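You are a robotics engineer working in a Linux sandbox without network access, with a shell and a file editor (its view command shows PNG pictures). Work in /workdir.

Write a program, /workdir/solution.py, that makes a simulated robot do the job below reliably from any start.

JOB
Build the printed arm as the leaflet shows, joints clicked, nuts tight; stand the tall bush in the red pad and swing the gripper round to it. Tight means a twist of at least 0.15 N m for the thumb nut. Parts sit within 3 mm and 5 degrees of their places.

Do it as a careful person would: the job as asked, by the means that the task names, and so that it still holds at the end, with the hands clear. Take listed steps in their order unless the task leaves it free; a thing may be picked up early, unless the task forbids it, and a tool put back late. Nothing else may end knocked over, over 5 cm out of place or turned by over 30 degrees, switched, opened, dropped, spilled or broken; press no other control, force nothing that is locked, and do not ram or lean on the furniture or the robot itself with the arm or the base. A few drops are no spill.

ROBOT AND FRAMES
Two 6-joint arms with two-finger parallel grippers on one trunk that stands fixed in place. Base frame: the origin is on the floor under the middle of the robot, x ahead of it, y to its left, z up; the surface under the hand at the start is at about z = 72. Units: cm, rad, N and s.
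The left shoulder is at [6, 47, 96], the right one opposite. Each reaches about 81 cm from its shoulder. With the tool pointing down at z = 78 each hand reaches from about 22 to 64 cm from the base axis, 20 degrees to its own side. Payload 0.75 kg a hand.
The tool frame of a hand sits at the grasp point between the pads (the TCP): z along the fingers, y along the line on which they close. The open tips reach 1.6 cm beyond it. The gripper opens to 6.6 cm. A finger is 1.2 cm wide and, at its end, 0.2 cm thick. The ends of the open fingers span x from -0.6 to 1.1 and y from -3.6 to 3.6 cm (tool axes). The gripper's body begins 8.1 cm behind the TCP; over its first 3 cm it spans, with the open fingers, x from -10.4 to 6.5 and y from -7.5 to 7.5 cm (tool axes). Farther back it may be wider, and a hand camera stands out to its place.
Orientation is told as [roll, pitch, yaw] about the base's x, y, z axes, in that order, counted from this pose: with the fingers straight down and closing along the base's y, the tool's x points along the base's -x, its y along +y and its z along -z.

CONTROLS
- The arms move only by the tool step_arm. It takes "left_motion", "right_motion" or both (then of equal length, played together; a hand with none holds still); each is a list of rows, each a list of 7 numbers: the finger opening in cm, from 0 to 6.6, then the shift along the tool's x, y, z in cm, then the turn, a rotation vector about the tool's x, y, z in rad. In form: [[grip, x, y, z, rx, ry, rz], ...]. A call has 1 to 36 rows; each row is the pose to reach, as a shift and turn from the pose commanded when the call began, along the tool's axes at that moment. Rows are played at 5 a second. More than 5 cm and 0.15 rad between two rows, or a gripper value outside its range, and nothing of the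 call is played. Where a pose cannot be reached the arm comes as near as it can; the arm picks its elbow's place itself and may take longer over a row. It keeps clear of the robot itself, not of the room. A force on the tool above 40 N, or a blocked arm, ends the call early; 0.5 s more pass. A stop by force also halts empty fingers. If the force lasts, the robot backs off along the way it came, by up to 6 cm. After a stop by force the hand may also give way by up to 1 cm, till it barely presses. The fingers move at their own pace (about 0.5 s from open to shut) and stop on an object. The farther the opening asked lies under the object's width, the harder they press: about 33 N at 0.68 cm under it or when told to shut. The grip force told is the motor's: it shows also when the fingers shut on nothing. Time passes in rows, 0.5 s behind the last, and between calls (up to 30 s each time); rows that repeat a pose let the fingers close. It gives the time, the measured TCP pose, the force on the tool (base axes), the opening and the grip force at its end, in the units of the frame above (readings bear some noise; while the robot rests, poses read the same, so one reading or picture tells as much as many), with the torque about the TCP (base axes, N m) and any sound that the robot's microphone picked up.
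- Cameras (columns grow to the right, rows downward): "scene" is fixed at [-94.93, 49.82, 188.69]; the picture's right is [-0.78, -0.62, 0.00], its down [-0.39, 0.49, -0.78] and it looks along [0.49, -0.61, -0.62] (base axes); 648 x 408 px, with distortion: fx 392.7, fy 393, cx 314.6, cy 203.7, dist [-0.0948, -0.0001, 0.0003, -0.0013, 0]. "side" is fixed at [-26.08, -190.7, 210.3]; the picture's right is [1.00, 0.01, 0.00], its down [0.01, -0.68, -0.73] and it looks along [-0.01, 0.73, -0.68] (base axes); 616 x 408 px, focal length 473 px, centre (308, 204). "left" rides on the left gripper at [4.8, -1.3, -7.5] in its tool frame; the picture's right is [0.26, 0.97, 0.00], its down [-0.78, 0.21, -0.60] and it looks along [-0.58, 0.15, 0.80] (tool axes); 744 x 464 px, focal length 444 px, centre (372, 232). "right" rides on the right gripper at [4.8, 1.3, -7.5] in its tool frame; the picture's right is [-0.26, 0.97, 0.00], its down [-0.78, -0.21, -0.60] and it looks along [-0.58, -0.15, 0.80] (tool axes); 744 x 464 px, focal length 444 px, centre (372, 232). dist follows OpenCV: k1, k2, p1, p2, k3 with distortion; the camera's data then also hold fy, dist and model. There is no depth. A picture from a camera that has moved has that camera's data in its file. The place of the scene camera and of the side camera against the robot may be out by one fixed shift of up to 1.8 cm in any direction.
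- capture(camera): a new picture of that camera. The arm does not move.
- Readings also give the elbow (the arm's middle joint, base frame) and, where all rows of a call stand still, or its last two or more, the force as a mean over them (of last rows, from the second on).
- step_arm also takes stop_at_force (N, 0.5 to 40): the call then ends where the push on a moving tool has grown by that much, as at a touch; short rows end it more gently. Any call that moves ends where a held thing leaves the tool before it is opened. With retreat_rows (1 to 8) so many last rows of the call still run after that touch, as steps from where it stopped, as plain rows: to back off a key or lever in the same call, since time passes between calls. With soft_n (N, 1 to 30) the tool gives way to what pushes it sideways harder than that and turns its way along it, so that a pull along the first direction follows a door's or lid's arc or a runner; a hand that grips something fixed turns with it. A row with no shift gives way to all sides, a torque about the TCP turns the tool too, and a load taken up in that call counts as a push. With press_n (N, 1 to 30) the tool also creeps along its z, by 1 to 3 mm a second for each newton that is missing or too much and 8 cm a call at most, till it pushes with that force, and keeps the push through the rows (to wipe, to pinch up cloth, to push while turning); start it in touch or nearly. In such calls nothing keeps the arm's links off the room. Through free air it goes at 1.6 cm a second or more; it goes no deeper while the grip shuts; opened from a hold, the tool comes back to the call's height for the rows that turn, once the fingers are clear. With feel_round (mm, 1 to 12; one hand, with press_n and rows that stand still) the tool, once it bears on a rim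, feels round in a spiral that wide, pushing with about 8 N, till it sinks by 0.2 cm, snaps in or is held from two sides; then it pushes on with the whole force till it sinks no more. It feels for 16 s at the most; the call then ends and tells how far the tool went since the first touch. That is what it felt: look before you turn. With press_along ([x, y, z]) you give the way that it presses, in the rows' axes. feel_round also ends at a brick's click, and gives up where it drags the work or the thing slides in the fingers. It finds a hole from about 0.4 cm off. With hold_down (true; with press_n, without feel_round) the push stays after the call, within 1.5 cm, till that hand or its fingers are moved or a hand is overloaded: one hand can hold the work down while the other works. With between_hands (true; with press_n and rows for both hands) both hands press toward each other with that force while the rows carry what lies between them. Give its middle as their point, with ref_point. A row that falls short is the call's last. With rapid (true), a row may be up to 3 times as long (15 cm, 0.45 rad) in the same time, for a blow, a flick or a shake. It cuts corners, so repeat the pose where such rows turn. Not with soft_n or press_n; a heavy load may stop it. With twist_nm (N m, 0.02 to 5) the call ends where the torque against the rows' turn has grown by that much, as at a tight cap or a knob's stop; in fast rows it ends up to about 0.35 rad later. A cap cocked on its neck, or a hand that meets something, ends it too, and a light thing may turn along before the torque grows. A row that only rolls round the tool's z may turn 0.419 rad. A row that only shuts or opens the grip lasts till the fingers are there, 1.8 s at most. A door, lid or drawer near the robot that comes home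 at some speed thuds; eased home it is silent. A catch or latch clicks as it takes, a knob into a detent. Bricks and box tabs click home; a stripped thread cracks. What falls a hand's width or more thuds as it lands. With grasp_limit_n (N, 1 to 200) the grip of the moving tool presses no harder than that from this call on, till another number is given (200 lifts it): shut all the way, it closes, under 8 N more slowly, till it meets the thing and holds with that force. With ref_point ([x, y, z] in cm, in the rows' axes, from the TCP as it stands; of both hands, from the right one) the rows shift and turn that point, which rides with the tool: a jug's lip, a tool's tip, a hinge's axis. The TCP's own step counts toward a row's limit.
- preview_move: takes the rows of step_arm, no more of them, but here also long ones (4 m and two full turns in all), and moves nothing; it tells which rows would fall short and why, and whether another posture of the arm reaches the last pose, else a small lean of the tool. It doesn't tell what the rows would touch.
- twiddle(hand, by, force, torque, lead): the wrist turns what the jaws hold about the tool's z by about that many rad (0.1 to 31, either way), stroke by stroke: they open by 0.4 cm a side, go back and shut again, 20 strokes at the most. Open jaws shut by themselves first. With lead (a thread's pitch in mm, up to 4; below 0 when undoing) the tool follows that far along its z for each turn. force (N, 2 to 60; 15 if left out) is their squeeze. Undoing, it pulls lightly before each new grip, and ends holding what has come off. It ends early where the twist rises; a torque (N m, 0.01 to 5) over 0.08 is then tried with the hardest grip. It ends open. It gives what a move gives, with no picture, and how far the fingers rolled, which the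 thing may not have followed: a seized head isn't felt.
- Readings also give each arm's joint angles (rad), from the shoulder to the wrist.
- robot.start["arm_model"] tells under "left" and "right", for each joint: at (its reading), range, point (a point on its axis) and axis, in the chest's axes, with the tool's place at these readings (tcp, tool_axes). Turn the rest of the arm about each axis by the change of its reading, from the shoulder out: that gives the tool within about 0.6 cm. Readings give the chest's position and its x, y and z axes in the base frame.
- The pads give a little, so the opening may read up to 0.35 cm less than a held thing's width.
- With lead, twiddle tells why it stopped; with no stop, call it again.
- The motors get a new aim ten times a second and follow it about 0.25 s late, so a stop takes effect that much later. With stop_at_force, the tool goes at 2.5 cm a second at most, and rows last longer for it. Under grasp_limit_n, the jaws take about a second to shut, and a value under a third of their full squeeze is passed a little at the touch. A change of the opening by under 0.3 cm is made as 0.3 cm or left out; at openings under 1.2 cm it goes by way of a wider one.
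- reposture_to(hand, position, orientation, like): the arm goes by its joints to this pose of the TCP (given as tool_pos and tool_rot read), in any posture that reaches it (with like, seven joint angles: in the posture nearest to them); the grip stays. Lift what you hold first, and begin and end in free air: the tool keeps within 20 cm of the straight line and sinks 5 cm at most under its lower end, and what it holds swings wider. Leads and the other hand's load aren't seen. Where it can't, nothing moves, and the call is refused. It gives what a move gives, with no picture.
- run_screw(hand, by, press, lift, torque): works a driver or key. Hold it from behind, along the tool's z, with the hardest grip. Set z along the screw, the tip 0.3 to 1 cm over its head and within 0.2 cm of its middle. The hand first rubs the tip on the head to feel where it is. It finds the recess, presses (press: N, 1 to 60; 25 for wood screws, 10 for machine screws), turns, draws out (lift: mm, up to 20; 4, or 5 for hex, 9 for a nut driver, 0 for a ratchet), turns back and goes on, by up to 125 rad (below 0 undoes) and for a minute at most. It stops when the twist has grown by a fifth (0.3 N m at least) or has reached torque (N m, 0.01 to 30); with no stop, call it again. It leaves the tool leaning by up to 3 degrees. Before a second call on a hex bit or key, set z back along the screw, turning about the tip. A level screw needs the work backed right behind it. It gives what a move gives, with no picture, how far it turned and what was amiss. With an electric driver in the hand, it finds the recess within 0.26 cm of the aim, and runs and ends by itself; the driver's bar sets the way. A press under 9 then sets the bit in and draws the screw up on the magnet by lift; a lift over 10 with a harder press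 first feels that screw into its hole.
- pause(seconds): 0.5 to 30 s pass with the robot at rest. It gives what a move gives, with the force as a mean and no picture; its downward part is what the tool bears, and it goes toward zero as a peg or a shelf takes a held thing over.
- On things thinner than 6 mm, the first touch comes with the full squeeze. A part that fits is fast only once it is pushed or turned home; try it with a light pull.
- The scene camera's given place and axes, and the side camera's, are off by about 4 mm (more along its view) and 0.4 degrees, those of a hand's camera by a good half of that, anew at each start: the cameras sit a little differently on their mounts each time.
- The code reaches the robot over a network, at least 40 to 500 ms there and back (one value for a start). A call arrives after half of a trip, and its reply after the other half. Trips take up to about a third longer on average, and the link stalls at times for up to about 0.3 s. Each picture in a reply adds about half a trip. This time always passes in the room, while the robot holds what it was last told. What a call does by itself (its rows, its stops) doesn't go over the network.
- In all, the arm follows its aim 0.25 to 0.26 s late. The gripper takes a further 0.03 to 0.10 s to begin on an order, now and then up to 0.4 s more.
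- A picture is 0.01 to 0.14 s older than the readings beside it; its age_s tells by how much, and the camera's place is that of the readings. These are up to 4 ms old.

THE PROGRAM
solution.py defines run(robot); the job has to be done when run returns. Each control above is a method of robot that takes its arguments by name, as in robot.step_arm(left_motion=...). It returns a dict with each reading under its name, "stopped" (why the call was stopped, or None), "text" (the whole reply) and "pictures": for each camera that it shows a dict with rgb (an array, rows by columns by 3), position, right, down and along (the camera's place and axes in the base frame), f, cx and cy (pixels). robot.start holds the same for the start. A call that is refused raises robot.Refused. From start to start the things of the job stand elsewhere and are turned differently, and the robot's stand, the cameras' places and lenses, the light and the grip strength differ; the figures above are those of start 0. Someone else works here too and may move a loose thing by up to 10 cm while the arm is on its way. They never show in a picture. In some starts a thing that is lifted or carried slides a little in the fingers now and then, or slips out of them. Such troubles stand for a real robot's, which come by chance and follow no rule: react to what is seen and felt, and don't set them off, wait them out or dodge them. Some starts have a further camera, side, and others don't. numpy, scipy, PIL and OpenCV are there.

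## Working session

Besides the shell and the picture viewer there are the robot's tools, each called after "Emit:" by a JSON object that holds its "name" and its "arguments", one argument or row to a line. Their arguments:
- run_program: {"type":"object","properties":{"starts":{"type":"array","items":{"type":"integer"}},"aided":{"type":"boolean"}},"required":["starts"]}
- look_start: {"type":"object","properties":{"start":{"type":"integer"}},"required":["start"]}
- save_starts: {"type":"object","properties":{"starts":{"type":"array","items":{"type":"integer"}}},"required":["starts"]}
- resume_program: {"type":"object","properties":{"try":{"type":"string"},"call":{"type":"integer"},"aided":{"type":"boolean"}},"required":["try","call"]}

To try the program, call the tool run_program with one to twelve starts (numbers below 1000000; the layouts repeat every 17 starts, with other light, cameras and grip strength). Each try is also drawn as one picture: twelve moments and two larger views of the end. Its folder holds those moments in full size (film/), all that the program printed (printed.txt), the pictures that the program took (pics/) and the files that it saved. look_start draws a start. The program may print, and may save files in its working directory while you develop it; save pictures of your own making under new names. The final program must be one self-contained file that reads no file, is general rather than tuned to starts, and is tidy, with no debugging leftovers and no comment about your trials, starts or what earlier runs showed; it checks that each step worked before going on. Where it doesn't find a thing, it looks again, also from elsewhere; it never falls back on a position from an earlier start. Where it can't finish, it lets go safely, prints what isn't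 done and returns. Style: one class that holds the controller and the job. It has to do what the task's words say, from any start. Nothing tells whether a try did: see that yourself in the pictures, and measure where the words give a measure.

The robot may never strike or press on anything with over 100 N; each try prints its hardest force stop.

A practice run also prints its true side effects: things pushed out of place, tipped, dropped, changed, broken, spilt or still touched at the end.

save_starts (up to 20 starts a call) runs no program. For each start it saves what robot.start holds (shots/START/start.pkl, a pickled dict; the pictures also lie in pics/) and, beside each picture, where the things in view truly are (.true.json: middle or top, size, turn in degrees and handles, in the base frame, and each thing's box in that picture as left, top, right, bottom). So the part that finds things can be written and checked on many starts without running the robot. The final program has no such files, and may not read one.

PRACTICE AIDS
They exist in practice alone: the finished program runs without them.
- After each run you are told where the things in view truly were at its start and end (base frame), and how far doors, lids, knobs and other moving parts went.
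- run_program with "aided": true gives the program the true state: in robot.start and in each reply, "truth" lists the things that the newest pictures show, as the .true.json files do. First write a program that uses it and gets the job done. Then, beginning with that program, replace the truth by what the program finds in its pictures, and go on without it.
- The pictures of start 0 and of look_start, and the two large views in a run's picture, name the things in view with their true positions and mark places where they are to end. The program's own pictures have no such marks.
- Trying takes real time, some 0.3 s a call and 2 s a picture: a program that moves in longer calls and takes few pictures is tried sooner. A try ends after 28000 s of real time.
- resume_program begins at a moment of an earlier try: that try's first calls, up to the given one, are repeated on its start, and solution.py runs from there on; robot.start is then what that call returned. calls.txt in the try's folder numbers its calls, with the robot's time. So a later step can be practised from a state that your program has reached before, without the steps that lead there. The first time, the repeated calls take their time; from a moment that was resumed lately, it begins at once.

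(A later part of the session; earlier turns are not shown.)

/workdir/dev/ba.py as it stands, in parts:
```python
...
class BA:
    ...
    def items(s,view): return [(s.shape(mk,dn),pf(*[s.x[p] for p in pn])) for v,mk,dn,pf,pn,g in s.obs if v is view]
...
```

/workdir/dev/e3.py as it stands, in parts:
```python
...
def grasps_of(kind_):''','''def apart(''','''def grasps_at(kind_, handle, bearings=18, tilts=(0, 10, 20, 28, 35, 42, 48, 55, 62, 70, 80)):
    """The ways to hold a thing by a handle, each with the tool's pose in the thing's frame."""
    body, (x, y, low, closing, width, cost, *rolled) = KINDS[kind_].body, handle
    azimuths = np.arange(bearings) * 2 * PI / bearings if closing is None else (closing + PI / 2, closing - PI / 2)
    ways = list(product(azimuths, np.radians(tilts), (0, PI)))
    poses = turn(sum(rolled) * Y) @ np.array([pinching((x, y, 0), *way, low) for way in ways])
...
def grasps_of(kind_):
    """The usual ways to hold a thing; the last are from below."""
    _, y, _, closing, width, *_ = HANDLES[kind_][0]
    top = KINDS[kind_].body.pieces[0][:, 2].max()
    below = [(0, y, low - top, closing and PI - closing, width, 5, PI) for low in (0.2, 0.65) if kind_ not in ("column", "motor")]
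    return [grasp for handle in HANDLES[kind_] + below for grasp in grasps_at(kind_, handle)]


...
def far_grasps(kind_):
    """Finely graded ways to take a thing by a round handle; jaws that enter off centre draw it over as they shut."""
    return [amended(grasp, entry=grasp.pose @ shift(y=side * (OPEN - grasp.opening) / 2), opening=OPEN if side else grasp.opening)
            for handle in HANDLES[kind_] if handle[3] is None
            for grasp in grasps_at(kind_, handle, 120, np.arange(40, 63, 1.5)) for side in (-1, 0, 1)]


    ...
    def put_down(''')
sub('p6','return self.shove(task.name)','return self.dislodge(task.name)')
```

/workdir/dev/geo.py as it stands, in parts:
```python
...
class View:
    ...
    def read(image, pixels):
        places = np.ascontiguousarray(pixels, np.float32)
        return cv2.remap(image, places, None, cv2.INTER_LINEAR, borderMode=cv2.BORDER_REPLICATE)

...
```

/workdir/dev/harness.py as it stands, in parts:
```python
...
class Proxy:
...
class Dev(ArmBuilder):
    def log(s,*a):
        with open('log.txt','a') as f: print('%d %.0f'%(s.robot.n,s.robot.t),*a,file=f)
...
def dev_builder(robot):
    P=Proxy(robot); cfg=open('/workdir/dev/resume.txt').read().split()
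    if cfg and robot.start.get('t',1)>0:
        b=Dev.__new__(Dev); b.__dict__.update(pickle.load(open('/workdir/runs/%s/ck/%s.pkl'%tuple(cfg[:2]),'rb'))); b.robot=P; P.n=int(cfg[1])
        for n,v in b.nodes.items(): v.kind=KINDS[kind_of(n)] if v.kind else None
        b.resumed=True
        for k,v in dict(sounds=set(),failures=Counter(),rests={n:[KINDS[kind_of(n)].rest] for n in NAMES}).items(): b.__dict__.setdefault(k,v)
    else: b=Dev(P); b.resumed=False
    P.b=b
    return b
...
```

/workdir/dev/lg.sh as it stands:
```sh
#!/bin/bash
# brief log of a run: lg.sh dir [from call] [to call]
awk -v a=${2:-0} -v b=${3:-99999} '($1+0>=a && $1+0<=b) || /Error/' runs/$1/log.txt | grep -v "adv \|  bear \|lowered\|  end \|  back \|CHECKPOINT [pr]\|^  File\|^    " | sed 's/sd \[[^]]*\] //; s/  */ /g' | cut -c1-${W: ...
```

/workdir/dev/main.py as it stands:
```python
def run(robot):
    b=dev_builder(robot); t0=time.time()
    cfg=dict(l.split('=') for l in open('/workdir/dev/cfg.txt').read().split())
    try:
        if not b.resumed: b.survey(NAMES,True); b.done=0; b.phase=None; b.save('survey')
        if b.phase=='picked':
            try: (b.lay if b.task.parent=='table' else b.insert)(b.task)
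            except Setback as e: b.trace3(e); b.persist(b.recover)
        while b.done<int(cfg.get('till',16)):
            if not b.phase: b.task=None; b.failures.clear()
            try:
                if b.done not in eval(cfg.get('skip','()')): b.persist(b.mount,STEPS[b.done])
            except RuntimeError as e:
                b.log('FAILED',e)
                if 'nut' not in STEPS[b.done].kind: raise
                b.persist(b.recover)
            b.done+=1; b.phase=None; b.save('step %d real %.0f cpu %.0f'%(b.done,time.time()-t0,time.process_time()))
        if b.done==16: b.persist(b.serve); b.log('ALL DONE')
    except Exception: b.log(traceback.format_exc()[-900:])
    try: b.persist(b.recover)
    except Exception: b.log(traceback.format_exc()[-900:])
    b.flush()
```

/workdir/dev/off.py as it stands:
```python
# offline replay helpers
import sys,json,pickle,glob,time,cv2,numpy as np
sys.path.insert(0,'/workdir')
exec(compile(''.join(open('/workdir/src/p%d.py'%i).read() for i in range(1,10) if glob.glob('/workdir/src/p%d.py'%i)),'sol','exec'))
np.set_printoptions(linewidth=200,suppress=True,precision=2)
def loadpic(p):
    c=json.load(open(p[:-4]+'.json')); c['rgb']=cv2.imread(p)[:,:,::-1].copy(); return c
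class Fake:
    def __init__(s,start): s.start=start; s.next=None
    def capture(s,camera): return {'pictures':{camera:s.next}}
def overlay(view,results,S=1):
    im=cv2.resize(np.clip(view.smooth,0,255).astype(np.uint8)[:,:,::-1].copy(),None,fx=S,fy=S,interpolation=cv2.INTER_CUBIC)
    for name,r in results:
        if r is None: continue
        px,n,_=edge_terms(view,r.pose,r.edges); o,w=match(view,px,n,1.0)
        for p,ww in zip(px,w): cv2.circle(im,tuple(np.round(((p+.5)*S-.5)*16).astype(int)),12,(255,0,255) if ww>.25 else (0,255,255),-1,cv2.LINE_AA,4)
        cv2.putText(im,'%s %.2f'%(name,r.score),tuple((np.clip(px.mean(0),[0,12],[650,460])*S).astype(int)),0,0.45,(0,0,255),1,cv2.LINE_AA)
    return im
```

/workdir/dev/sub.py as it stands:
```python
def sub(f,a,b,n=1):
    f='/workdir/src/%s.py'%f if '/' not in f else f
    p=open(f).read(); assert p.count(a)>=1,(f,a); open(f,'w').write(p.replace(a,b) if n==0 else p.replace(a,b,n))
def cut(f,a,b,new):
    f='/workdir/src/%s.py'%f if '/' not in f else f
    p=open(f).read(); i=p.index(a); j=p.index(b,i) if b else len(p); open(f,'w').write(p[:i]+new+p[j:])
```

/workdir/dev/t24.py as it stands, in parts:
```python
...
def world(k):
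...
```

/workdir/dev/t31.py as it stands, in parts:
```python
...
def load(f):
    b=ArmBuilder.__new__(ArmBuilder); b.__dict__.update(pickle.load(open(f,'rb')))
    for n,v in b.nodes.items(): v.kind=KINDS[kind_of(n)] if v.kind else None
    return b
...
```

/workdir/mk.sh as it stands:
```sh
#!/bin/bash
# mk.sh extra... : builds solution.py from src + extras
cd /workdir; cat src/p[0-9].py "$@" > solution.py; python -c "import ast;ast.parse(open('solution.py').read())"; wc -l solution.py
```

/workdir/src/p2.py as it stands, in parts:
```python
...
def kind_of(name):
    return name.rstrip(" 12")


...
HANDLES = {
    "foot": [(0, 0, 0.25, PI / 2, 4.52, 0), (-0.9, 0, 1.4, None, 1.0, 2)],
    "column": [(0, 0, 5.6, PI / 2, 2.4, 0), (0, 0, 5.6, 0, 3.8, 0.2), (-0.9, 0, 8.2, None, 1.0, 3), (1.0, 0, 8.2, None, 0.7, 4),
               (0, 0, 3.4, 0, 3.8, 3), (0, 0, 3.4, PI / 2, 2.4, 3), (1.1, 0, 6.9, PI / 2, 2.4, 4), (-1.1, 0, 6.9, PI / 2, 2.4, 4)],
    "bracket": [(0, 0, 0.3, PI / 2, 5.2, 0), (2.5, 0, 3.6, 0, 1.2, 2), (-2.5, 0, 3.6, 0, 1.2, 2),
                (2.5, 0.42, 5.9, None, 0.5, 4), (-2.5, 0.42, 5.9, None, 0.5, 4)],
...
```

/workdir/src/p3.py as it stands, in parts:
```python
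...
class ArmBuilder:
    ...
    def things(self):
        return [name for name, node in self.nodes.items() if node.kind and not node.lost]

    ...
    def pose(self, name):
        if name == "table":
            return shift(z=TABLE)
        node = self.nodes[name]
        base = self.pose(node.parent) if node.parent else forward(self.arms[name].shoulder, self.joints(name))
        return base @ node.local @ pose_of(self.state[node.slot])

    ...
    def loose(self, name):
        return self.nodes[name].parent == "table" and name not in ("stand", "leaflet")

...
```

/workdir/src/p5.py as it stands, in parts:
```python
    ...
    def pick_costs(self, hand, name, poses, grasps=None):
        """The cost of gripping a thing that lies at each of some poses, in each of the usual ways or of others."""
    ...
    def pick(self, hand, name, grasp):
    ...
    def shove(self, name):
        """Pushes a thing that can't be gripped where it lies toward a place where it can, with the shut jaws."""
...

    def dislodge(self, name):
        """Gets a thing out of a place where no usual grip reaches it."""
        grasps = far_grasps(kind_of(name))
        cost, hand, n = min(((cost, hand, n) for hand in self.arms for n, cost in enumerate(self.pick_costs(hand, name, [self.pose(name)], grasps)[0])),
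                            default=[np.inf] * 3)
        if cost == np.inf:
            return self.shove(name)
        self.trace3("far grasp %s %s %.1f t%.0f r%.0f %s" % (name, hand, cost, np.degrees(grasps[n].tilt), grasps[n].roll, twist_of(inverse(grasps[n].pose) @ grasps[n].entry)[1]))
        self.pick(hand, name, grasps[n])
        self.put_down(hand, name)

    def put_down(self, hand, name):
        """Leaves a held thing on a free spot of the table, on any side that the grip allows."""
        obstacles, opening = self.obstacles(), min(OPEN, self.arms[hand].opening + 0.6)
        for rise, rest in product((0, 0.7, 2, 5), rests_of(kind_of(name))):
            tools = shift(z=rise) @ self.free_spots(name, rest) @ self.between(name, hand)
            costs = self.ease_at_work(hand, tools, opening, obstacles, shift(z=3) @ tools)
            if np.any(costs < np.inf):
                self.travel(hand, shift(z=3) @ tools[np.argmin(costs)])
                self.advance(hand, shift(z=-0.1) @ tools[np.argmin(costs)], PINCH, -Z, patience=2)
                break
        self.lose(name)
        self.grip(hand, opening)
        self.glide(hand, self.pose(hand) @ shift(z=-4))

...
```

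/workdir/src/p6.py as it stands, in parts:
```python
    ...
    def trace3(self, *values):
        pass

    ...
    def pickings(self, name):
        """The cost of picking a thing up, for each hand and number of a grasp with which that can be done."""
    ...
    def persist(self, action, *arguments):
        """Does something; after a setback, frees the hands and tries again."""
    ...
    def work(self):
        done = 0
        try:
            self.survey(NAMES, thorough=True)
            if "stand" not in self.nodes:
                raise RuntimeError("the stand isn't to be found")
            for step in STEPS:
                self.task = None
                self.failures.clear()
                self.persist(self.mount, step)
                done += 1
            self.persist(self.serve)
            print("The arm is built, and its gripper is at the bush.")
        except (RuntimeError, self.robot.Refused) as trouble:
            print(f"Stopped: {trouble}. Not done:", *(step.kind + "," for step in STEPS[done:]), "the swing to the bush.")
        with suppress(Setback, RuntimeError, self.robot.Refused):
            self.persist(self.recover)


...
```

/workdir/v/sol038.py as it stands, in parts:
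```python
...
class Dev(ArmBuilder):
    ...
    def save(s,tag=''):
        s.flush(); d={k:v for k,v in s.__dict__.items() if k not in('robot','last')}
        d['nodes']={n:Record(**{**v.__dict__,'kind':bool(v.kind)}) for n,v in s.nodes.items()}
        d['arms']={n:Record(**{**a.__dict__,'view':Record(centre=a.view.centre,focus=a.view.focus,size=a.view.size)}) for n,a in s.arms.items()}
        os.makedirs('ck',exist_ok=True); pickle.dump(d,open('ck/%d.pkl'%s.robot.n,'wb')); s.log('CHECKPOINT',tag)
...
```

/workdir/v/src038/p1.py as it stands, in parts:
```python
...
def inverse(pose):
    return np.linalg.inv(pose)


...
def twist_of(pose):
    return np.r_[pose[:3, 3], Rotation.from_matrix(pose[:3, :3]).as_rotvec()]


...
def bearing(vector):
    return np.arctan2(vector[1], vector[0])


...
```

View /workdir/v/l16.png

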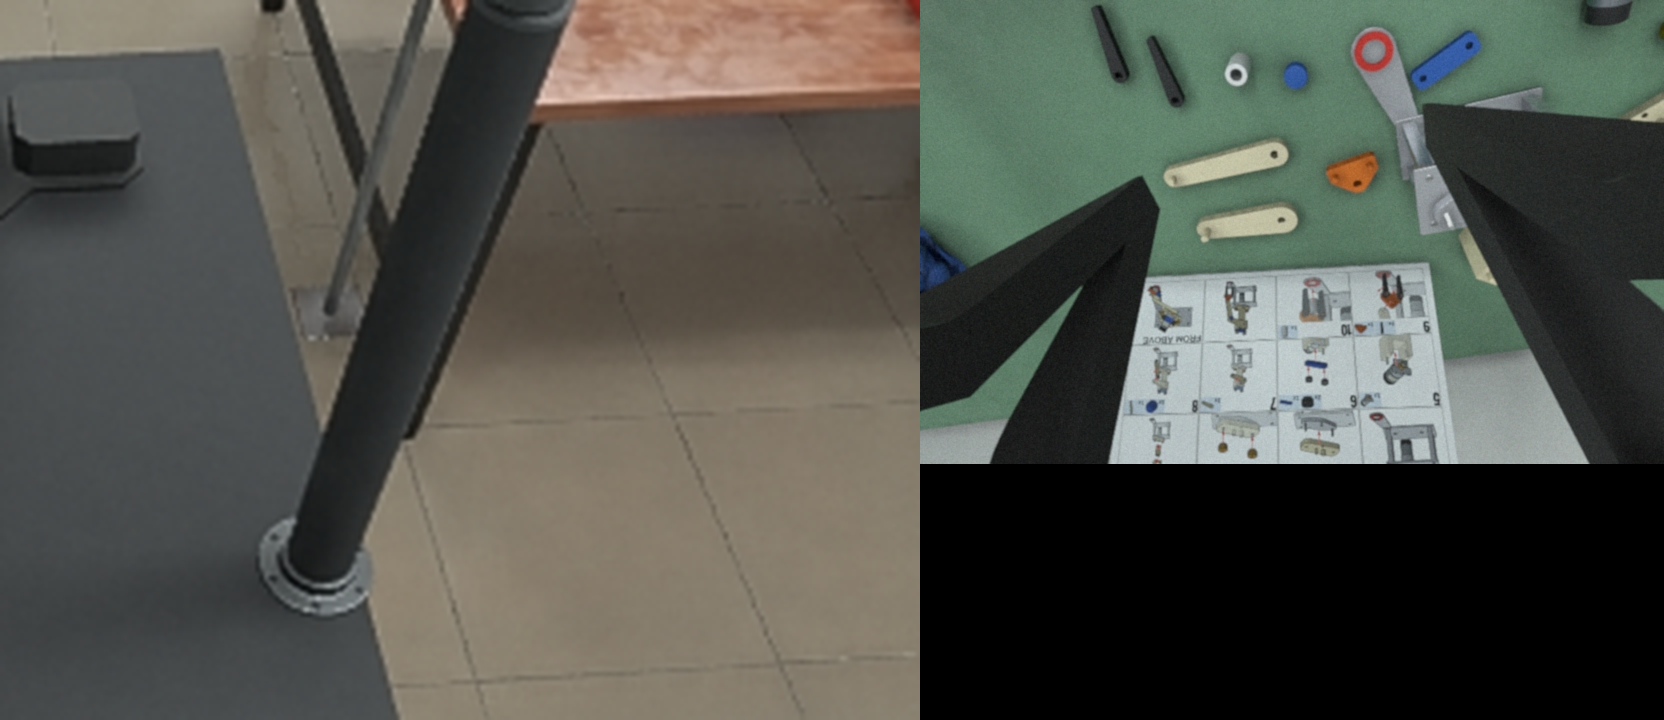

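```bash
cd /workdir/dev; cat > t53.py <<'E'
from t24 import *
for k in range(17):
    b=world(k); t=time.time(); out=[]
    for n in b.things():
        if kind_of(n) in HANDLES:
            p=b.pickings(n)
            if len(p)<3:
                G=far_grasps(kind_of(n)); far=[(b.pick_costs(h,n,[b.pose(n)],G)[0]) for h in b.arms] if G else []
                out.append('%s %d far %s'%(n,len(p),[(int((c<np.inf).sum()),c.min().round(1)) for c in far]))
    print(k,'%.1fs'%(time.time()-t),out,flush=True)
E
timeout 550 python t53.py 2>&1 | head -30
```

```text
0 7.4s []
1 6.1s []
2 7.4s []
3 6.2s []
4 6.4s []
5 6.7s []
6 5.5s []
7 8.5s ['bracket 1 far [(81, np.float64(4.6)), (0, np.float64(inf))]']
8 8.2s []
9 8.2s []
10 6.4s []
11 7.3s []
12 7.7s []
13 7.3s []
14 5.8s ['clamp 0 far []']
15 5.5s []
16 7.4s ['column 0 far [(0, np.float64(inf)), (6, np.float64(5.7))]', 'clamp 1 far []']
```

```bash
cd /workdir/dev; cat sub.py; python - <<'E'
from sub import *
cut('p5','    def dislodge(self, name):','    def put_down(','''    def relocate(self, name):
        """Takes a thing that no usual grip reaches to a free spot; False where no other grip reaches it either."""
        grasps = far_grasps(kind_of(name))
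        cost, hand, n = min(((cost, hand, n) for hand in self.arms for n, cost in enumerate(self.pick_costs(hand, name, [self.pose(name)], grasps)[0])),
                            default=[np.inf] * 3)
        if cost < np.inf:
            self.trace3("far grasp %s %s %.1f t%.0f r%.0f %s" % (name, hand, cost, np.degrees(grasps[n].tilt), grasps[n].roll, twist_of(inverse(grasps[n].pose) @ grasps[n].entry)[1]))
            self.pick(hand, name, grasps[n])
            self.put_down(hand, name)
        return cost < np.inf

    def gather(self):
        """Fetches the parts that are hard to reach, while there is nothing on the stand to bar the way."""
        for name in self.things():
            if kind_of(name) in HANDLES and self.loose(name) and not self.pickings(name):
                self.relocate(name)

''')
sub('p6',"return self.dislodge(task.name)","return self.relocate(task.name) or self.shove(task.name)")
sub('p6','''                raise RuntimeError("the stand isn't to be found")
''','''                raise RuntimeError("the stand isn't to be found")
            self.persist(self.gather)
''')
s=open('main.py').read()
s=s.replace("b.done=0; b.phase=None; b.save('survey')","b.done=0; b.phase=None; b.save('survey')\n        if b.done==0 and not b.phase: b.persist(b.gather)")
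open('main.py','w').write(s)
E
grep -n "def relocate" -A22 ../src/p5.py | head -40; cd ..; sed -n 1,120p src/p3.py
```

```text
def sub(f,a,b,n=1):
    f='/workdir/src/%s.py'%f if '/' not in f else f
    p=open(f).read(); assert p.count(a)>=1,(f,a); open(f,'w').write(p.replace(a,b) if n==0 else p.replace(a,b,n))
def cut(f,a,b,new):
    f='/workdir/src/%s.py'%f if '/' not in f else f
    p=open(f).read(); i=p.index(a); j=p.index(b,i) if b else len(p); open(f,'w').write(p[:i]+new+p[j:])
256:    def relocate(self, name):
257-        """Takes a thing that no usual grip reaches to a free spot; False where no other grip reaches it either."""
258-        grasps = far_grasps(kind_of(name))
259-        cost, hand, n = min(((cost, hand, n) for hand in self.arms for n, cost in enumerate(self.pick_costs(hand, name, [self.pose(name)], grasps)[0])),
260-                            default=[np.inf] * 3)
261-        if cost < np.inf:
262-            self.trace3("far grasp %s %s %.1f t%.0f r%.0f %s" % (name, hand, cost, np.degrees(grasps[n].tilt), grasps[n].roll, twist_of(inverse(grasps[n].pose) @ grasps[n].entry)[1]))
263-            self.pick(hand, name, grasps[n])
264-            self.put_down(hand, name)
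265-        return cost < np.inf
266-
267-    def gather(self):
268-        """Fetches the parts that are hard to reach, while there is nothing on the stand to bar the way."""
269-        for name in self.things():
270-            if kind_of(name) in HANDLES and self.loose(name) and not self.pickings(name):
271-                self.relocate(name)
272-
273-    def put_down(self, hand, name):
274-        """Leaves a held thing on a free spot of the table, on any side that the grip allows."""
275-        obstacles, opening = self.obstacles(), min(OPEN, self.arms[hand].opening + 0.6)
276-        for rise, rest in product((0, 0.7, 2, 5), rests_of(kind_of(name))):
277-            tools = shift(z=rise) @ self.free_spots(name, rest) @ self.between(name, hand)
278-            costs = self.ease_at_work(hand, tools, opening, obstacles, shift(z=3) @ tools)
def costs_of(ways):
    return {key: way.cost for key, way in ways.items()}


def ranked(costs, hand):
    """The numbers of a hand's grasps, the cheapest first."""
    return np.array(sorted((n for owner, n in costs if owner == hand), key=lambda n: costs[hand, n]), int)


def merged(*tables):
    """The cheapest way of several tables for each hand and grasp that has one."""
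    entries = sorted((entry for table in tables for entry in table.items()), key=lambda entry: -entry[1].cost)
    return {key: way for key, way in entries if way.cost < np.inf}


def cheapest(costs, ways):
    """The least sum of a grasp's cost and of its way's, and that hand and grasp."""
    return min(((cost + ways[key].cost, key) for key, cost in costs.items() if key in ways), default=(np.inf, None))


class Setback(Exception):
    """A step went wrong in a way that another try may mend."""


class ArmBuilder:
    """The controller and the job.

    A node is a hand, a camera or a thing. Each but a hand has a pose in its parent's frame, and
    each has six places in the filter's state for the twist by which that pose is corrected.
    """

    def __init__(self, robot):
        self.robot, self.task = robot, None
        self.state, self.doubt = np.zeros(0), np.zeros((0, 0))
        self.nodes, self.arms, self.sounds, self.failures = {}, {}, set(), Counter()
        self.rests = {name: [KINDS[kind_of(name)].rest] for name in NAMES}
        for hand, side in (("left", -1), ("right", 1)):
            shoulder = np.add(robot.start["chest position"], [6, -47 * side, 0])
            read, picture = tool_reading(robot.start, hand), robot.start["pictures"][hand]
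            mount = inverse(read) @ frame(picture["right"], picture["down"], picture["along"], picture["position"])
            joints = backward(shoulder, read, joint_reading(robot.start, hand))
            self.arms[hand] = Record(shoulder=shoulder, mount=mount, joints=joints, aim=forward(shoulder, joints + DROOP),
                                     rest=DROOP, way=np.zeros(6),
                                     grip=OPEN, width=0.0, opening=robot.start[hand + "_grip_width"], errors=self.widen(ARM_ERRORS),
                                     view=view_of(picture), calibrated=False)
            self.add(hand, None, HERE, WANDER)
            self.add(hand + " camera", hand, mount, MOUNT)

    # -------------------------------------------------------------- the estimate

    def widen(self, sigmas):
        self.state = np.r_[self.state, np.zeros(len(sigmas))]
        self.doubt = block_diag(self.doubt, np.diag(np.square(sigmas)))
        return slice(len(self.state) - len(sigmas), len(self.state))

    def add(self, name, parent, local, sigmas, kind=None):
        self.nodes[name] = Record(parent=parent, local=local, slot=self.widen(sigmas), kind=kind, score=0.0, lost=False)

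    def things(self):
        return [name for name, node in self.nodes.items() if node.kind and not node.lost]

    def root(self, name):
        return name if self.nodes[name].parent in (None, "table") else self.root(self.nodes[name].parent)

    def bend(self, hand, joints):
        """By how much the joints truly stand off their readings."""
        arm = self.arms[hand]
        errors = self.state[arm.errors]
        return errors[:6] + errors[6:] * levers(arm.shoulder, joints)

    def joints(self, hand):
        return self.arms[hand].joints + self.bend(hand, self.arms[hand].joints)

    def pose(self, name):
        if name == "table":
            return shift(z=TABLE)
        node = self.nodes[name]
        base = self.pose(node.parent) if node.parent else forward(self.arms[name].shoulder, self.joints(name))
        return base @ node.local @ pose_of(self.state[node.slot])

    def rates(self, name):
        """The twist of a node in the base frame for a change of each place of the state."""
        if name == "table":
            return np.zeros((6, len(self.state)))
        node = self.nodes[name]
        rates = self.rates(node.parent or "table")
        rates[:, node.slot] = adjoint(self.pose(name))
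        if not node.parent:
            arm = self.arms[name]
            columns = jacobian(arm.shoulder, self.joints(name))
            rates[:, arm.errors] = np.c_[columns, columns * levers(arm.shoulder, arm.joints)]
        return rates

    def between(self, base, name):
        return inverse(self.pose(base)) @ self.pose(name)

    def link(self, base, name):
        """Like rates, for a node's pose against another's, in its own axes."""
        return adjoint(inverse(self.pose(name))) @ (self.rates(name) - self.rates(base))

    def doubt_between(self, base, name):
        link = self.link(base, name)
        return link @ self.doubt @ link.T

    def learn(self, base, name, pose, info, pull=0.0):
        """Takes in that a node lies at about this pose in another's frame."""
        before = self.state.copy()
        for _ in range(3):
            link, miss = self.link(base, name), twist_of(inverse(pose) @ self.between(base, name))
            gain = self.doubt @ link.T @ inverse(np.eye(6) + info @ link @ self.doubt @ link.T)
            self.state = before + gain @ (pull - info @ (miss + link @ (before - self.state)))
            if norm(miss[:3]) < 0.3 and norm(miss[3:]) < 0.02:
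                break
        self.doubt -= gain @ info @ link @ self.doubt
        self.doubt = (self.doubt + self.doubt.T) / 2

    def loosen(self, name, sigmas, about=HERE):
        """Takes in that a node may have shifted and turned, along and about the axes of a frame in it."""
        slot, axes = self.nodes[name].slot, adjoint(about)
        self.doubt[slot, slot] += axes * np.square(sigmas) @ axes.T
```

```bash
cd /workdir/dev; python - <<'E'
from sub import *
sub('/workdir/dev/harness.py',"""    P=Proxy(robot); cfg=open('/workdir/dev/resume.txt').read().split()
    if cfg and robot.start.get('t',1)>0:""","""    P=Proxy(robot); cfg=[l.split() for l in open('/workdir/dev/resume.txt') if l.strip()]
    when=lambda c:[float(l.split()[1]) for l in open('/workdir/runs/%s/log.txt'%c[0]) if l.startswith(c[1]+' ') and 'CHECKPOINT' in l][0]
    cfg=cfg and min(cfg,key=lambda c:abs(when(c)-robot.start['t']))
    if cfg and robot.start.get('t',1)>0:""")
E
cd ..; for r in 20:708 21:1246 12:1654 14:826 19:1560; do grep "^${r#*:} .*CHECKPOINT" runs/038_start${r%:*}/log.txt; done; cd dev; (timeout 560 python mock.py 16 2>&1 | tail -40 | cut -c1-150 > ../v/mock16.txt &) ; timeout 560 python mock.py 14 2>&1 | tail -42 | cut -c1-150| tr '\n' ';'; sleep 20; cat ../v/mock16.txt | tr '\n' ';'
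```

```text
708 1114 CHECKPOINT picked motor
1246 2006 CHECKPOINT picked upper arm
1654 2608 CHECKPOINT released finger 1
1654 2608 CHECKPOINT step 14 real 2663 cpu 188
826 1278 CHECKPOINT released motor
826 1278 CHECKPOINT step 6 real 1089 cpu 94
1560 2349 CHECKPOINT released bush
1560 2349 CHECKPOINT step 16 real 2456 cpu 140
239 plan brass nut 2 foot;268 released brass nut 2 foot;430 plan column table;454 released column table;454 plan column foot;488 released column foot;488 plan bracket table;513 released bracket table;513 plan bracket column;548 released bracket column;548 plan motor bracket;597 released motor bracket;  ! shove clamp right 6.2 [0. 1. 0.] 6 [ 0.68  0.39 -0.62];633 plan clamp bracket;683 released clamp bracket;683 plan black nut 2 bracket;712 released black nut 2 bracket;794 plan black nut 1 bracket;822 released black nut 1 bracket;908 plan upper arm motor;943 released upper arm motor;943 plan forearm upper arm;982 released forearm upper arm;982 plan cap table;1007 released cap table;1007 plan cap upper arm;1039 released cap upper arm;1039 plan body forearm;1074 released body forearm;1074 plan finger 1 body;1108 released finger 1 body;1108 plan finger 2 table;1132 released finger 2 table;1132 plan finger 2 body;1166 released finger 2 body;1166 plan bush stand;1193 released bush stand;1193 swing right 1.5 w3.8 t70 r3 span 40 go -42.2 column foot;1208 swing left -2.1 column foot;1208 swing left 1.3 w3.8 t80 r3 span 8 go -2.1 column foot;1222 swing left 0.0 column foot;The arm is built, and its gripper is at the bush.;103 released brass nut 2 foot;265 plan brass nut 1 foot;294 released brass nut 1 foot;462 plan column foot;496 released column foot;496 plan bracket table;521 released bracket table;521 plan bracket column;555 released bracket column;555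 plan motor bracket;603 released motor bracket;603 plan clamp bracket;654 released clamp bracket;654 plan black nut 2 table;678 released black nut 2 table;678 plan black nut 2 bracket;707 released black nut 2 bracket;806 plan black nut 1 bracket;835 released black nut 1 bracket;921 plan upper arm motor;956 released upper arm motor;956 plan forearm upper arm;995 released forearm upper arm;995 plan cap upper arm;1031 released cap upper arm;1031 plan body table;1058 released body table;1058 plan body forearm;1091 released body forearm;1091 plan finger 1 body;1124 released finger 1 body;1124 plan finger 2 body;1157 released finger 2 body;1157 plan bush stand;1183 released bush stand;1183 swing right 1.1 w3.8 t80 r3 span 36 go -42.5 column foot;1197 swing left -6.4 column foot;1197 swing left 1.3 w3.8 t80 r3 span 12 go -6.4 column foot;1211 swing left 0.0 column foot;The arm is built, and its gripper is at the bush.;
```

```bash
cd /workdir; ./mk.sh dev/harness.py dev/main.py; printf '038_start20 708\n038_start21 1246\n038_start12 1654\n038_start14 826\n038_start19 1560\n' > dev/resume.txt
```

```text
2369 solution.py
```

Emit:
{"name": "resume_program", "arguments": {
  "try": "038_start14",
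  "call": 826,
  "aided": true
}}

```text
start 14: the program ran to its end; ended at 3181 s after 1262 calls; force stops 0; side effects: none; picture: runs/039_start14/film.png
truly, at the start (base frame, cm): arm foot middle [49.4, 20.6, 73.2], turned -77.0 degrees; gear motor middle [35.9, 7.8, 73.9], turned -104.0 degrees; motor clamp middle [47.3, 0.3, 72.5], turned -93.0 degrees; tall bush middle [34.2, -24.9, 73.8], turned -85.0 degrees; arm column middle [56.3, 10.5, 76.6], turned -111.0 degrees; shoulder bracket middle [67.6, 9.6, 75.6], turned -56.0 degrees; upper arm middle [55.6, -26.9, 73.6], turned -91.0 degrees; forearm middle [48.6, -34.0, 73.2], turned -6.0 degrees; gripper body middle [48.8, -15.6, 73.2], turned -86.0 degrees; gripper finger middle [39.2, -31.0, 72.6], turned -118.0 degrees; gripper finger middle [46.9, -23.8, 72.6], turned -89.0 degrees; thumb nut middle [40.0, 22.2, 72.7], turned 156.0 degrees; thumb nut middle [45.8, 8.8, 72.7], turned 165.0 degrees; thumb nut middle [34.6, 24.4, 72.7], turned -147.0 degrees; thumb nut middle [32.8, 14.9, 72.7], turned 163.0 degrees; waist hub middle [52.5, -4.5, 83.7], turned to -0.0 degrees (shut 0.0, open -75.0)
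truly, at the end (base frame, cm): arm foot middle [52.4, -4.5, 85.4], turned -120.0 degrees; gear motor middle [53.5, -5.1, 97.0], turned -119.0 degrees; motor clamp middle [53.3, -5.1, 99.4], turned -121.0 degrees; tall bush middle [40.7, -11.7, 74.2], turned 128.0 degrees; arm column middle [52.4, -4.5, 90.0], turned -120.0 degrees; shoulder bracket middle [53.0, -4.8, 97.0], turned -120.0 degrees; upper arm middle [46.8, -6.4, 96.3], turned -119.0 degrees; forearm middle [43.1, -11.4, 89.1], turned -119.0 degrees; elbow cap middle [43.0, -10.1, 95.0], turned -115.0 degrees; gripper body middle [41.4, -12.0, 81.9], turned -119.0 degrees; gripper finger middle [39.9, -13.5, 78.0], turned -119.0 degrees; gripper finger middle [41.9, -9.8, 78.0], turned -119.0 degrees; thumb nut middle [50.6, -7.7, 86.1], turned 131.0 degrees; thumb nut middle [54.4, -1.3, 86.1], turned 106.0 degrees; thumb nut middle [54.6, -2.9, 100.6], turned 179.0 degrees; thumb nut middle [52.1, -7.2, 100.5], turned 4.0 degrees
truly, parts that move: waist hub turns from 0 (shut) to -75 (open) degrees: -0 at the start, -45.5 to -0 on the way, -45.5 at the end
```

Emit:
{"name": "resume_program", "arguments": {
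  "try": "038_start20",
  "call": 708,
  "aided": true
}}

```text
start 20: the program ran to its end; ended at 2491 s after 877 calls; force stops 0; side effects: none; picture: runs/040_start20/film.png
truly, at the start (base frame, cm): arm foot middle [37.1, 6.3, 73.2], turned -62.0 degrees; gear motor middle [43.7, -3.6, 73.9], turned -93.0 degrees; motor clamp middle [38.4, -15.2, 72.5], turned -70.0 degrees; tall bush middle [37.4, -23.7, 73.8], turned -84.0 degrees; arm column middle [56.9, 9.8, 76.6], turned -118.0 degrees; shoulder bracket middle [56.5, 21.8, 75.6], turned -91.0 degrees; upper arm middle [57.2, -33.9, 73.6], turned -80.0 degrees; forearm middle [48.9, -31.8, 73.2], turned -8.0 degrees; gripper body middle [51.6, -15.1, 73.2], turned -113.0 degrees; gripper finger middle [38.8, -32.1, 72.6], turned -100.0 degrees; gripper finger middle [30.1, -38.6, 72.6], turned -82.0 degrees; thumb nut middle [50.0, 10.8, 72.7], turned -174.0 degrees; thumb nut middle [39.7, 22.8, 72.7], turned -174.0 degrees; thumb nut middle [46.3, 6.2, 72.7], turned 141.0 degrees; waist hub middle [52.5, -4.5, 83.7], turned to -0.0 degrees (shut 0.0, open -75.0); arm leaflet middle [75.3, -20.0, 85.3], turned -84.0 degrees
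truly, at the end (base frame, cm): arm foot middle [52.5, -4.6, 85.4], turned -75.0 degrees; gear motor middle [53.7, -4.2, 97.0], turned -73.0 degrees; motor clamp middle [53.5, -4.3, 99.3], turned -75.0 degrees; tall bush middle [37.4, -23.7, 73.8], turned -84.0 degrees; arm column middle [52.5, -4.6, 90.0], turned -75.0 degrees; shoulder bracket middle [53.1, -4.4, 97.0], turned -74.0 degrees; upper arm middle [49.9, -10.0, 96.4], turned -73.0 degrees; forearm middle [51.0, -16.1, 89.1], turned -73.0 degrees; elbow cap middle [50.0, -15.2, 95.1], turned -73.0 degrees; gripper body middle [51.6, -15.1, 73.2], turned -113.0 degrees; gripper finger middle [38.8, -32.1, 72.6], turned -100.0 degrees; gripper finger middle [30.1, -38.6, 72.6], turned -82.0 degrees; waist hub middle [52.5, -4.5, 83.7], turned to -0.0 degrees (shut 0.0, open -75.0)
truly, parts that move: waist hub turns from 0 (shut) to -75 (open) degrees: -0 at the start, -6.7 to -0 on the way, -0 at the end
Setback: the clamp has been moved
```

Emit:
{"name": "resume_program", "arguments": {
  "try": "038_start21",
  "call": 1246,
  "aided": true
}}

```text
start 21: the program ran to its end; ended at 2540 s after 348 calls; force stops 0; side effects: none; picture: runs/041_start21/film.png
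truly, at the start (base frame, cm): arm foot middle [49.8, 23.8, 73.2], turned -66.0 degrees; gear motor middle [41.7, 7.8, 73.9], turned -66.0 degrees; motor clamp middle [31.6, -9.0, 72.5], turned -117.0 degrees; tall bush middle [30.0, -21.6, 73.8], turned -93.0 degrees; arm column middle [56.1, 12.3, 76.6], turned -121.0 degrees; shoulder bracket middle [62.4, 20.7, 75.6], turned -78.0 degrees; upper arm middle [57.4, -21.4, 73.6], turned -76.0 degrees; forearm middle [48.8, -25.6, 73.2], turned -12.0 degrees; elbow cap middle [46.2, -13.3, 72.7], turned -93.0 degrees; gripper body middle [39.2, -21.9, 73.2], turned -93.0 degrees; gripper finger middle [38.1, -28.3, 72.6], turned -78.0 degrees; gripper finger middle [33.2, -34.5, 72.6], turned -110.0 degrees; thumb nut middle [33.3, 15.6, 72.7], turned 174.0 degrees; thumb nut middle [29.3, 9.6, 72.7], turned 154.0 degrees; thumb nut middle [31.0, 28.4, 72.7], turned 168.0 degrees; thumb nut middle [37.6, 23.6, 72.7], turned -158.0 degrees
truly, at the end (base frame, cm): arm foot middle [52.5, 0.5, 85.4], turned -121.0 degrees; gear motor middle [53.6, -0.1, 97.0], turned -120.0 degrees; motor clamp middle [53.3, -0.1, 99.3], turned -120.0 degrees; tall bush middle [40.7, -6.7, 74.2], turned 158.0 degrees; arm column middle [52.5, 0.5, 90.0], turned -121.0 degrees; shoulder bracket middle [53.0, 0.2, 97.0], turned -120.0 degrees; upper arm middle [46.8, -1.4, 96.4], turned -120.0 degrees; forearm middle [43.1, -6.4, 89.1], turned -120.0 degrees; elbow cap middle [43.0, -5.0, 95.1], turned 60.0 degrees; gripper body middle [41.3, -7.0, 82.0], turned -120.0 degrees; gripper finger middle [41.8, -4.8, 78.1], turned -120.0 degrees; gripper finger middle [39.7, -8.5, 78.1], turned -120.0 degrees; thumb nut middle [54.4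, 3.7, 86.1], turned 170.0 degrees; thumb nut middle [50.6, -2.7, 86.1], turned 28.0 degrees; thumb nut middle [52.1, -2.2, 100.5], turned -14.0 degrees; thumb nut middle [54.6, 2.1, 100.6], turned -161.0 degrees
```

Emit:
{"name": "resume_program", "arguments": {
  "try": "038_start12",
  "call": 1654,
  "aided": true
}}

```text
start 12: the program ran to its end; ended at 2972 s after 240 calls; force stops 0; side effects: none; picture: runs/042_start12/film.png
truly, at the start (base frame, cm): arm foot middle [45.9, 12.0, 73.2], turned -96.0 degrees; gear motor middle [43.7, 1.2, 73.9], turned -72.0 degrees; motor clamp middle [30.0, -4.6, 72.5], turned -85.0 degrees; tall bush middle [28.1, -15.2, 73.8], turned -85.0 degrees; arm column middle [66.2, 12.1, 76.6], turned -91.0 degrees; shoulder bracket middle [59.0, 25.7, 75.6], turned -88.0 degrees; upper arm middle [55.2, -26.8, 73.6], turned -89.0 degrees; forearm middle [49.1, -24.5, 73.2], turned -8.0 degrees; elbow cap middle [41.6, -10.1, 72.7], turned -117.0 degrees; gripper body middle [39.4, -18.0, 73.2], turned -93.0 degrees; gripper finger middle [40.1, -27.8, 72.6], turned -78.0 degrees; gripper finger middle [33.5, -34.1, 72.6], turned -65.0 degrees; thumb nut middle [33.2, 13.5, 72.7], turned -148.0 degrees; thumb nut middle [29.7, 6.8, 72.7], turned -179.0 degrees; thumb nut middle [40.5, 20.3, 72.7], turned -161.0 degrees; thumb nut middle [38.2, 8.4, 72.7], turned -165.0 degrees
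truly, at the end (base frame, cm): arm foot middle [52.5, 0.5, 85.4], turned -119.0 degrees; gear motor middle [53.6, -0.1, 97.0], turned -118.0 degrees; motor clamp middle [53.4, -0.1, 99.3], turned -119.0 degrees; tall bush middle [40.9, -6.6, 74.2], turned 106.0 degrees; arm column middle [52.5, 0.5, 90.0], turned -119.0 degrees; shoulder bracket middle [53.0, 0.2, 97.0], turned -119.0 degrees; upper arm middle [46.8, -1.5, 96.3], turned -118.0 degrees; forearm middle [43.3, -6.5, 88.9], turned -118.0 degrees; elbow cap middle [43.2, -5.3, 94.9], turned -117.0 degrees; gripper body middle [41.7, -7.0, 81.8], turned -118.0 degrees; gripper finger middle [40.2, -8.4, 77.8], turned -118.0 degrees; gripper finger middle [42.2, -4.7, 77.9], turned -118.0 degrees; thumb nut middle [50.7, -2.8, 86.1], turned 178.0 degrees; thumb nut middle [54.3, 3.7, 86.1], turned -179.0 degrees; thumb nut middle [52.1, -2.2, 100.5], turned -19.0 degrees; thumb nut middle [54.5, 2.2, 100.6], turned -146.0 degrees
```

Emit:
{"name": "run_program", "arguments": {
  "starts": [16],
  "aided": true
}}

```text
start 16: the program ran to its end; ended at 3362 s after 2180 calls; force stops 0; side effects: none; picture: runs/043_start16/film.png
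truly, at the start (base frame, cm): arm foot middle [55.7, 15.3, 73.2], turned -64.0 degrees; gear motor middle [38.2, 9.1, 73.9], turned -92.0 degrees; motor clamp middle [43.5, -5.0, 72.5], turned -65.0 degrees; tall bush middle [38.6, -24.8, 73.8], turned -91.0 degrees; arm column middle [67.2, -2.2, 76.6], turned -127.0 degrees; shoulder bracket middle [69.8, 11.2, 75.6], turned -93.0 degrees; upper arm middle [57.9, -30.5, 73.6], turned -83.0 degrees; forearm middle [48.9, -30.2, 73.2], turned -11.0 degrees; elbow cap middle [41.1, -19.6, 72.7], turned -65.0 degrees; gripper body middle [54.2, -15.9, 73.2], turned -82.0 degrees; gripper finger middle [37.5, -32.5, 72.6], turned -91.0 degrees; gripper finger middle [33.6, -36.6, 72.6], turned -98.0 degrees; thumb nut middle [38.1, 22.4, 72.7], turned -167.0 degrees; thumb nut middle [45.8, 15.7, 72.7], turned 159.0 degrees; thumb nut middle [43.5, 23.3, 72.7], turned -145.0 degrees; thumb nut middle [39.7, 17.7, 72.7], turned -165.0 degrees
truly, at the end (base frame, cm): arm foot middle [52.5, -4.6, 85.4], turned -119.0 degrees; gear motor middle [53.6, -5.1, 97.0], turned -119.0 degrees; motor clamp middle [53.3, -5.1, 99.3], turned -121.0 degrees; tall bush middle [40.8, -11.5, 74.2], turned -61.0 degrees; arm column middle [52.5, -4.6, 90.0], turned -120.0 degrees; shoulder bracket middle [53.0, -4.9, 97.0], turned -120.0 degrees; upper arm middle [46.8, -6.5, 96.3], turned -119.0 degrees; forearm middle [43.2, -11.3, 89.0], turned -119.0 degrees; elbow cap middle [43.1, -10.2, 94.9], turned -119.0 degrees; gripper body middle [41.6, -11.8, 81.8], turned -119.0 degrees; gripper finger middle [42.1, -9.6, 77.9], turned -119.0 degrees; gripper finger middle [40.0, -13.3, 77.9], turned -119.0 degrees; thumb nut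 middle [54.3, -1.3, 86.1], turned 169.0 degrees; thumb nut middle [50.7, -7.7, 86.1], turned 117.0 degrees; thumb nut middle [54.6, -2.9, 100.6], turned 173.0 degrees; thumb nut middle [52.1, -7.2, 100.5], turned -5.0 degrees
Setback: the jaws keep missing the black nut
Setback: the cap is gone from its place
```

```bash
cd /workdir; for r in runs/039* runs/04*; do echo == $r; grep -E "SETBACK|NOTE|FAILED|ALL DONE|Error|stopped in" $r/log.txt | cut -c1-140 | head -12; done
```

```text
== runs/039_start14
826 0   NOTE shove clamp right 6.2 [-0.  1.  0.] 6 [ 0.68  0.39 -0.62]
2086 3170 ALL DONE
== runs/040_start20
790 1235   SETBACK the clamp has been moved
1584 2477 FAILED no way to hold the body
    raise RuntimeError(f"no way to hold the {kind_of(name)}")
RuntimeError: no way to hold the body
== runs/041_start21
1592 2529 ALL DONE
== runs/042_start12
1658 2619   NOTE shove finger 2 right 2.5 [-0.01 -1.    0.  ] 3.5 [ 0.78  0.   -0.62]
1693 2676   NOTE inspected finger 2 [18.8  3.8  3.1 18.8]
1693 2676   NOTE shove finger 2 right 2.2 [ 0.49 -0.87  0.  ] 3.5 [ 0.78  0.   -0.62]
1892 2960 ALL DONE
== runs/043_start16
33 58   NOTE far grasp column right 5.4 t56 r0 -2.2499999999999996
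533 911   NOTE inspected column [10.5  0.   0.   0.   0. ]
1202 1953   SETBACK the jaws keep missing the black nut
1907 2959   SETBACK the cap is gone from its place
2178 3350 ALL DONE
```

```bash
cd /workdir; cat dev/t31.py | head -20; W=170 dev/lg.sh 043_start16 1100 1215 | tail -32; W=170 dev/lg.sh 043_start16 1880 1930 | head -20; W=150 dev/lg.sh 043_start16 30 75 | head; ls runs/040_start20/ck | sort -n | tail -3
```

```text
from off import *
import pickle
def load(f):
    b=ArmBuilder.__new__(ArmBuilder); b.__dict__.update(pickle.load(open(f,'rb')))
    for n,v in b.nodes.items(): v.kind=KINDS[kind_of(n)] if v.kind else None
    return b
if __name__=='__main__':
  for f in('149','160'):
    b=load('/workdir/runs/018_start0/ck/%s.pkl'%f)
    G=b.between('brass nut 1','left'); c=carry(G,jaws(2.1).corners); print(c[np.argsort(c[:,2])[:4]].round(2),np.degrees(np.arccos(-G[2,2])))
    print(b.miss('brass nut 1','foot',shift(-3.7,0,1.2)).round(3), b.pose('brass nut 1')[:3,3],b.pose('foot')[:3,3], b.pose('left')[:3,2])
1202 1953 SETBACK the jaws keep missing the black nut
1206 1965 strokes right 54 [85.4 1.4] [ 0. -0. 5.8 -0. -0. -0. ] 
1893 2931 looked [ 0.3 0.2 1.4 -0.6 -2.6 -0.8] hub 0.7 [50.6, -15.9, 89.0] y-76.0 t90
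1894 2934 ! step_arm heard: snap ['heard']
1897 2935 looked [ 0.1 0.2 0.3 -0.6 -0.5 -0.8] hub 0.8 [50.8, -15.9, 89.0] y-74.0 t90
1901 2939 released [ 0.2 -0. -0. -1. -0.2 -0.8] hub 0.6 [50.7, -15.9, 89.0] y-74.0 t90
1901 2939 score 0.55 [ 0.2 -0. -0. -1. -0.2 -0.8] 
1901 2939 CHECKPOINT step 11 real 2654 cpu 173
1901 2939 plan cap to upper arm 2.5 right w2.4 t20 r0
1907 2959 SETBACK the cap is gone from its place
1910 2966 plan cap to upper arm 2.5 right w2.4 t28 r0
1923 2984 picked open 2.30 inhand [-0.4 -0. 1.2 -0. -0.1 -0.1]
33 58 CHECKPOINT survey
33 58 NOTE far grasp column right 5.4 t56 r0 -2.2499999999999996
61 104 plan foot to hub 3.9 left w4.5 t48 r0
74 128 picked open 4.45 inhand [ 0.3 0.1 0.2 -0.2 -0.1 -0.1]
1548.pkl
1561.pkl
1584.pkl
```

```bash
cd /workdir; awk '$1>=1130 && $1<=1205' runs/043_start16/log.txt | grep -v adv | cut -c1-170 | head -40; awk '$1>=1903 && $1<=1910' runs/043_start16/fits.txt | cut -c1-330; cd dev; cat > t54.py <<'E'
from t31 import *
b=load('/workdir/runs/040_start20/ck/1584.pkl')
print(b.pose('body')[:3,3],np.degrees(bearing(b.pose('body')[:3,0])), b.pose('forearm')[:3,3], b.pose('leaflet')[:3,3])
print(len(b.pickings('body')))
for skip in (['cap'],['cap','forearm'],['cap','forearm','upper arm']):
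    for n in skip: b.nodes[n].lost=True
    p=b.pickings('body'); G=grasps_of('body'); print(skip,len(p),sorted((round(c,1),h,G[n].width,round(np.degrees(G[n].tilt))) for (h,n),c in p.items())[:4])
E
python t54.py 2>&1 | head
```

```text
1133 1870   back 1.3 firm 0 [-0.  -0.   5.8 -0.6  0.3  0. ] [52.9, -1.9, 101.1] y150.0 t0
1147 1887   back 1.2 firm 0 [-0.  -0.   5.8 -0.6  0.4  0. ] [52.9, -1.9, 101.1] y150.0 t0
1161 1904   back 0.7 firm 0 [-0.  -0.   5.8 -0.7  0.4  0.1] [52.9, -1.9, 101.1] y150.0 t0
1175 1920   back 1.6 firm 0 [-0.  -0.   5.8 -0.7  0.5  0.1] [52.9, -1.9, 101.1] y150.0 t0
1189 1937   back 1.3 firm 0 [-0.  -0.   5.8 -0.7  0.5  0.1] [52.9, -1.9, 101.1] y150.0 t0
1202 1953   SETBACK the jaws keep missing the black nut
1905 right cap 0.40 n74 sc6.9 su1.0; body 0.52 n69 sc3.4 su1.3; finger 1 0.49 n64 sc1.8 su1.3; finger 2 0.61 n34 sc0.6 su0.5; bush 0.40 n72 sc0.5 su1.1
1907 right cap 0.35 n74 sc4.1 su0.8; finger 1 0.48 n38 sc3.6 su0.7; bush 0.30 n17 sc3.6 su0.7
1910 right stand 0.48 n334 sc4.5 su0.8; upper arm 0.63 n40 sc1.3 su0.3; bracket 0.31 n44 sc0.9 su0.5; column 0.36 n164 sc0.4 su0.6; foot 0.33 n199 sc0.3 su0.6; hub 0.46 n63 sc0.2 su0.7; body 0.53 n63 sc0.4 su1.2; bush 0.57 n114 sc0.8 su0.3; brass nut 1 0.41 n100 sc0.2 su0.6; brass nut 2 0.39 n101 sc0.2 su0.4; cap? 0.51 n74 sc3.8
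[ 51.47 -15.38  72.  ] -112.60756175749269 [ 50.95 -14.58  95.15] [ 65.95 -30.37  72.  ]
0
['cap'] 0 []
['cap', 'forearm'] 9 [(np.float64(1.7), 'right', 4.2, 48), (np.float64(1.9), 'right', 4.2, 42), (np.float64(2.0), 'right', 4.2, 20), (np.float64(2.0), 'right', 4.2, 55)]
['cap', 'forearm', 'upper arm'] 11 [(np.float64(1.7), 'right', 4.2, 28), (np.float64(1.7), 'right', 4.2, 48), (np.float64(1.8), 'right', 4.2, 42), (np.float64(1.9), 'right', 4.2, 20)]
```

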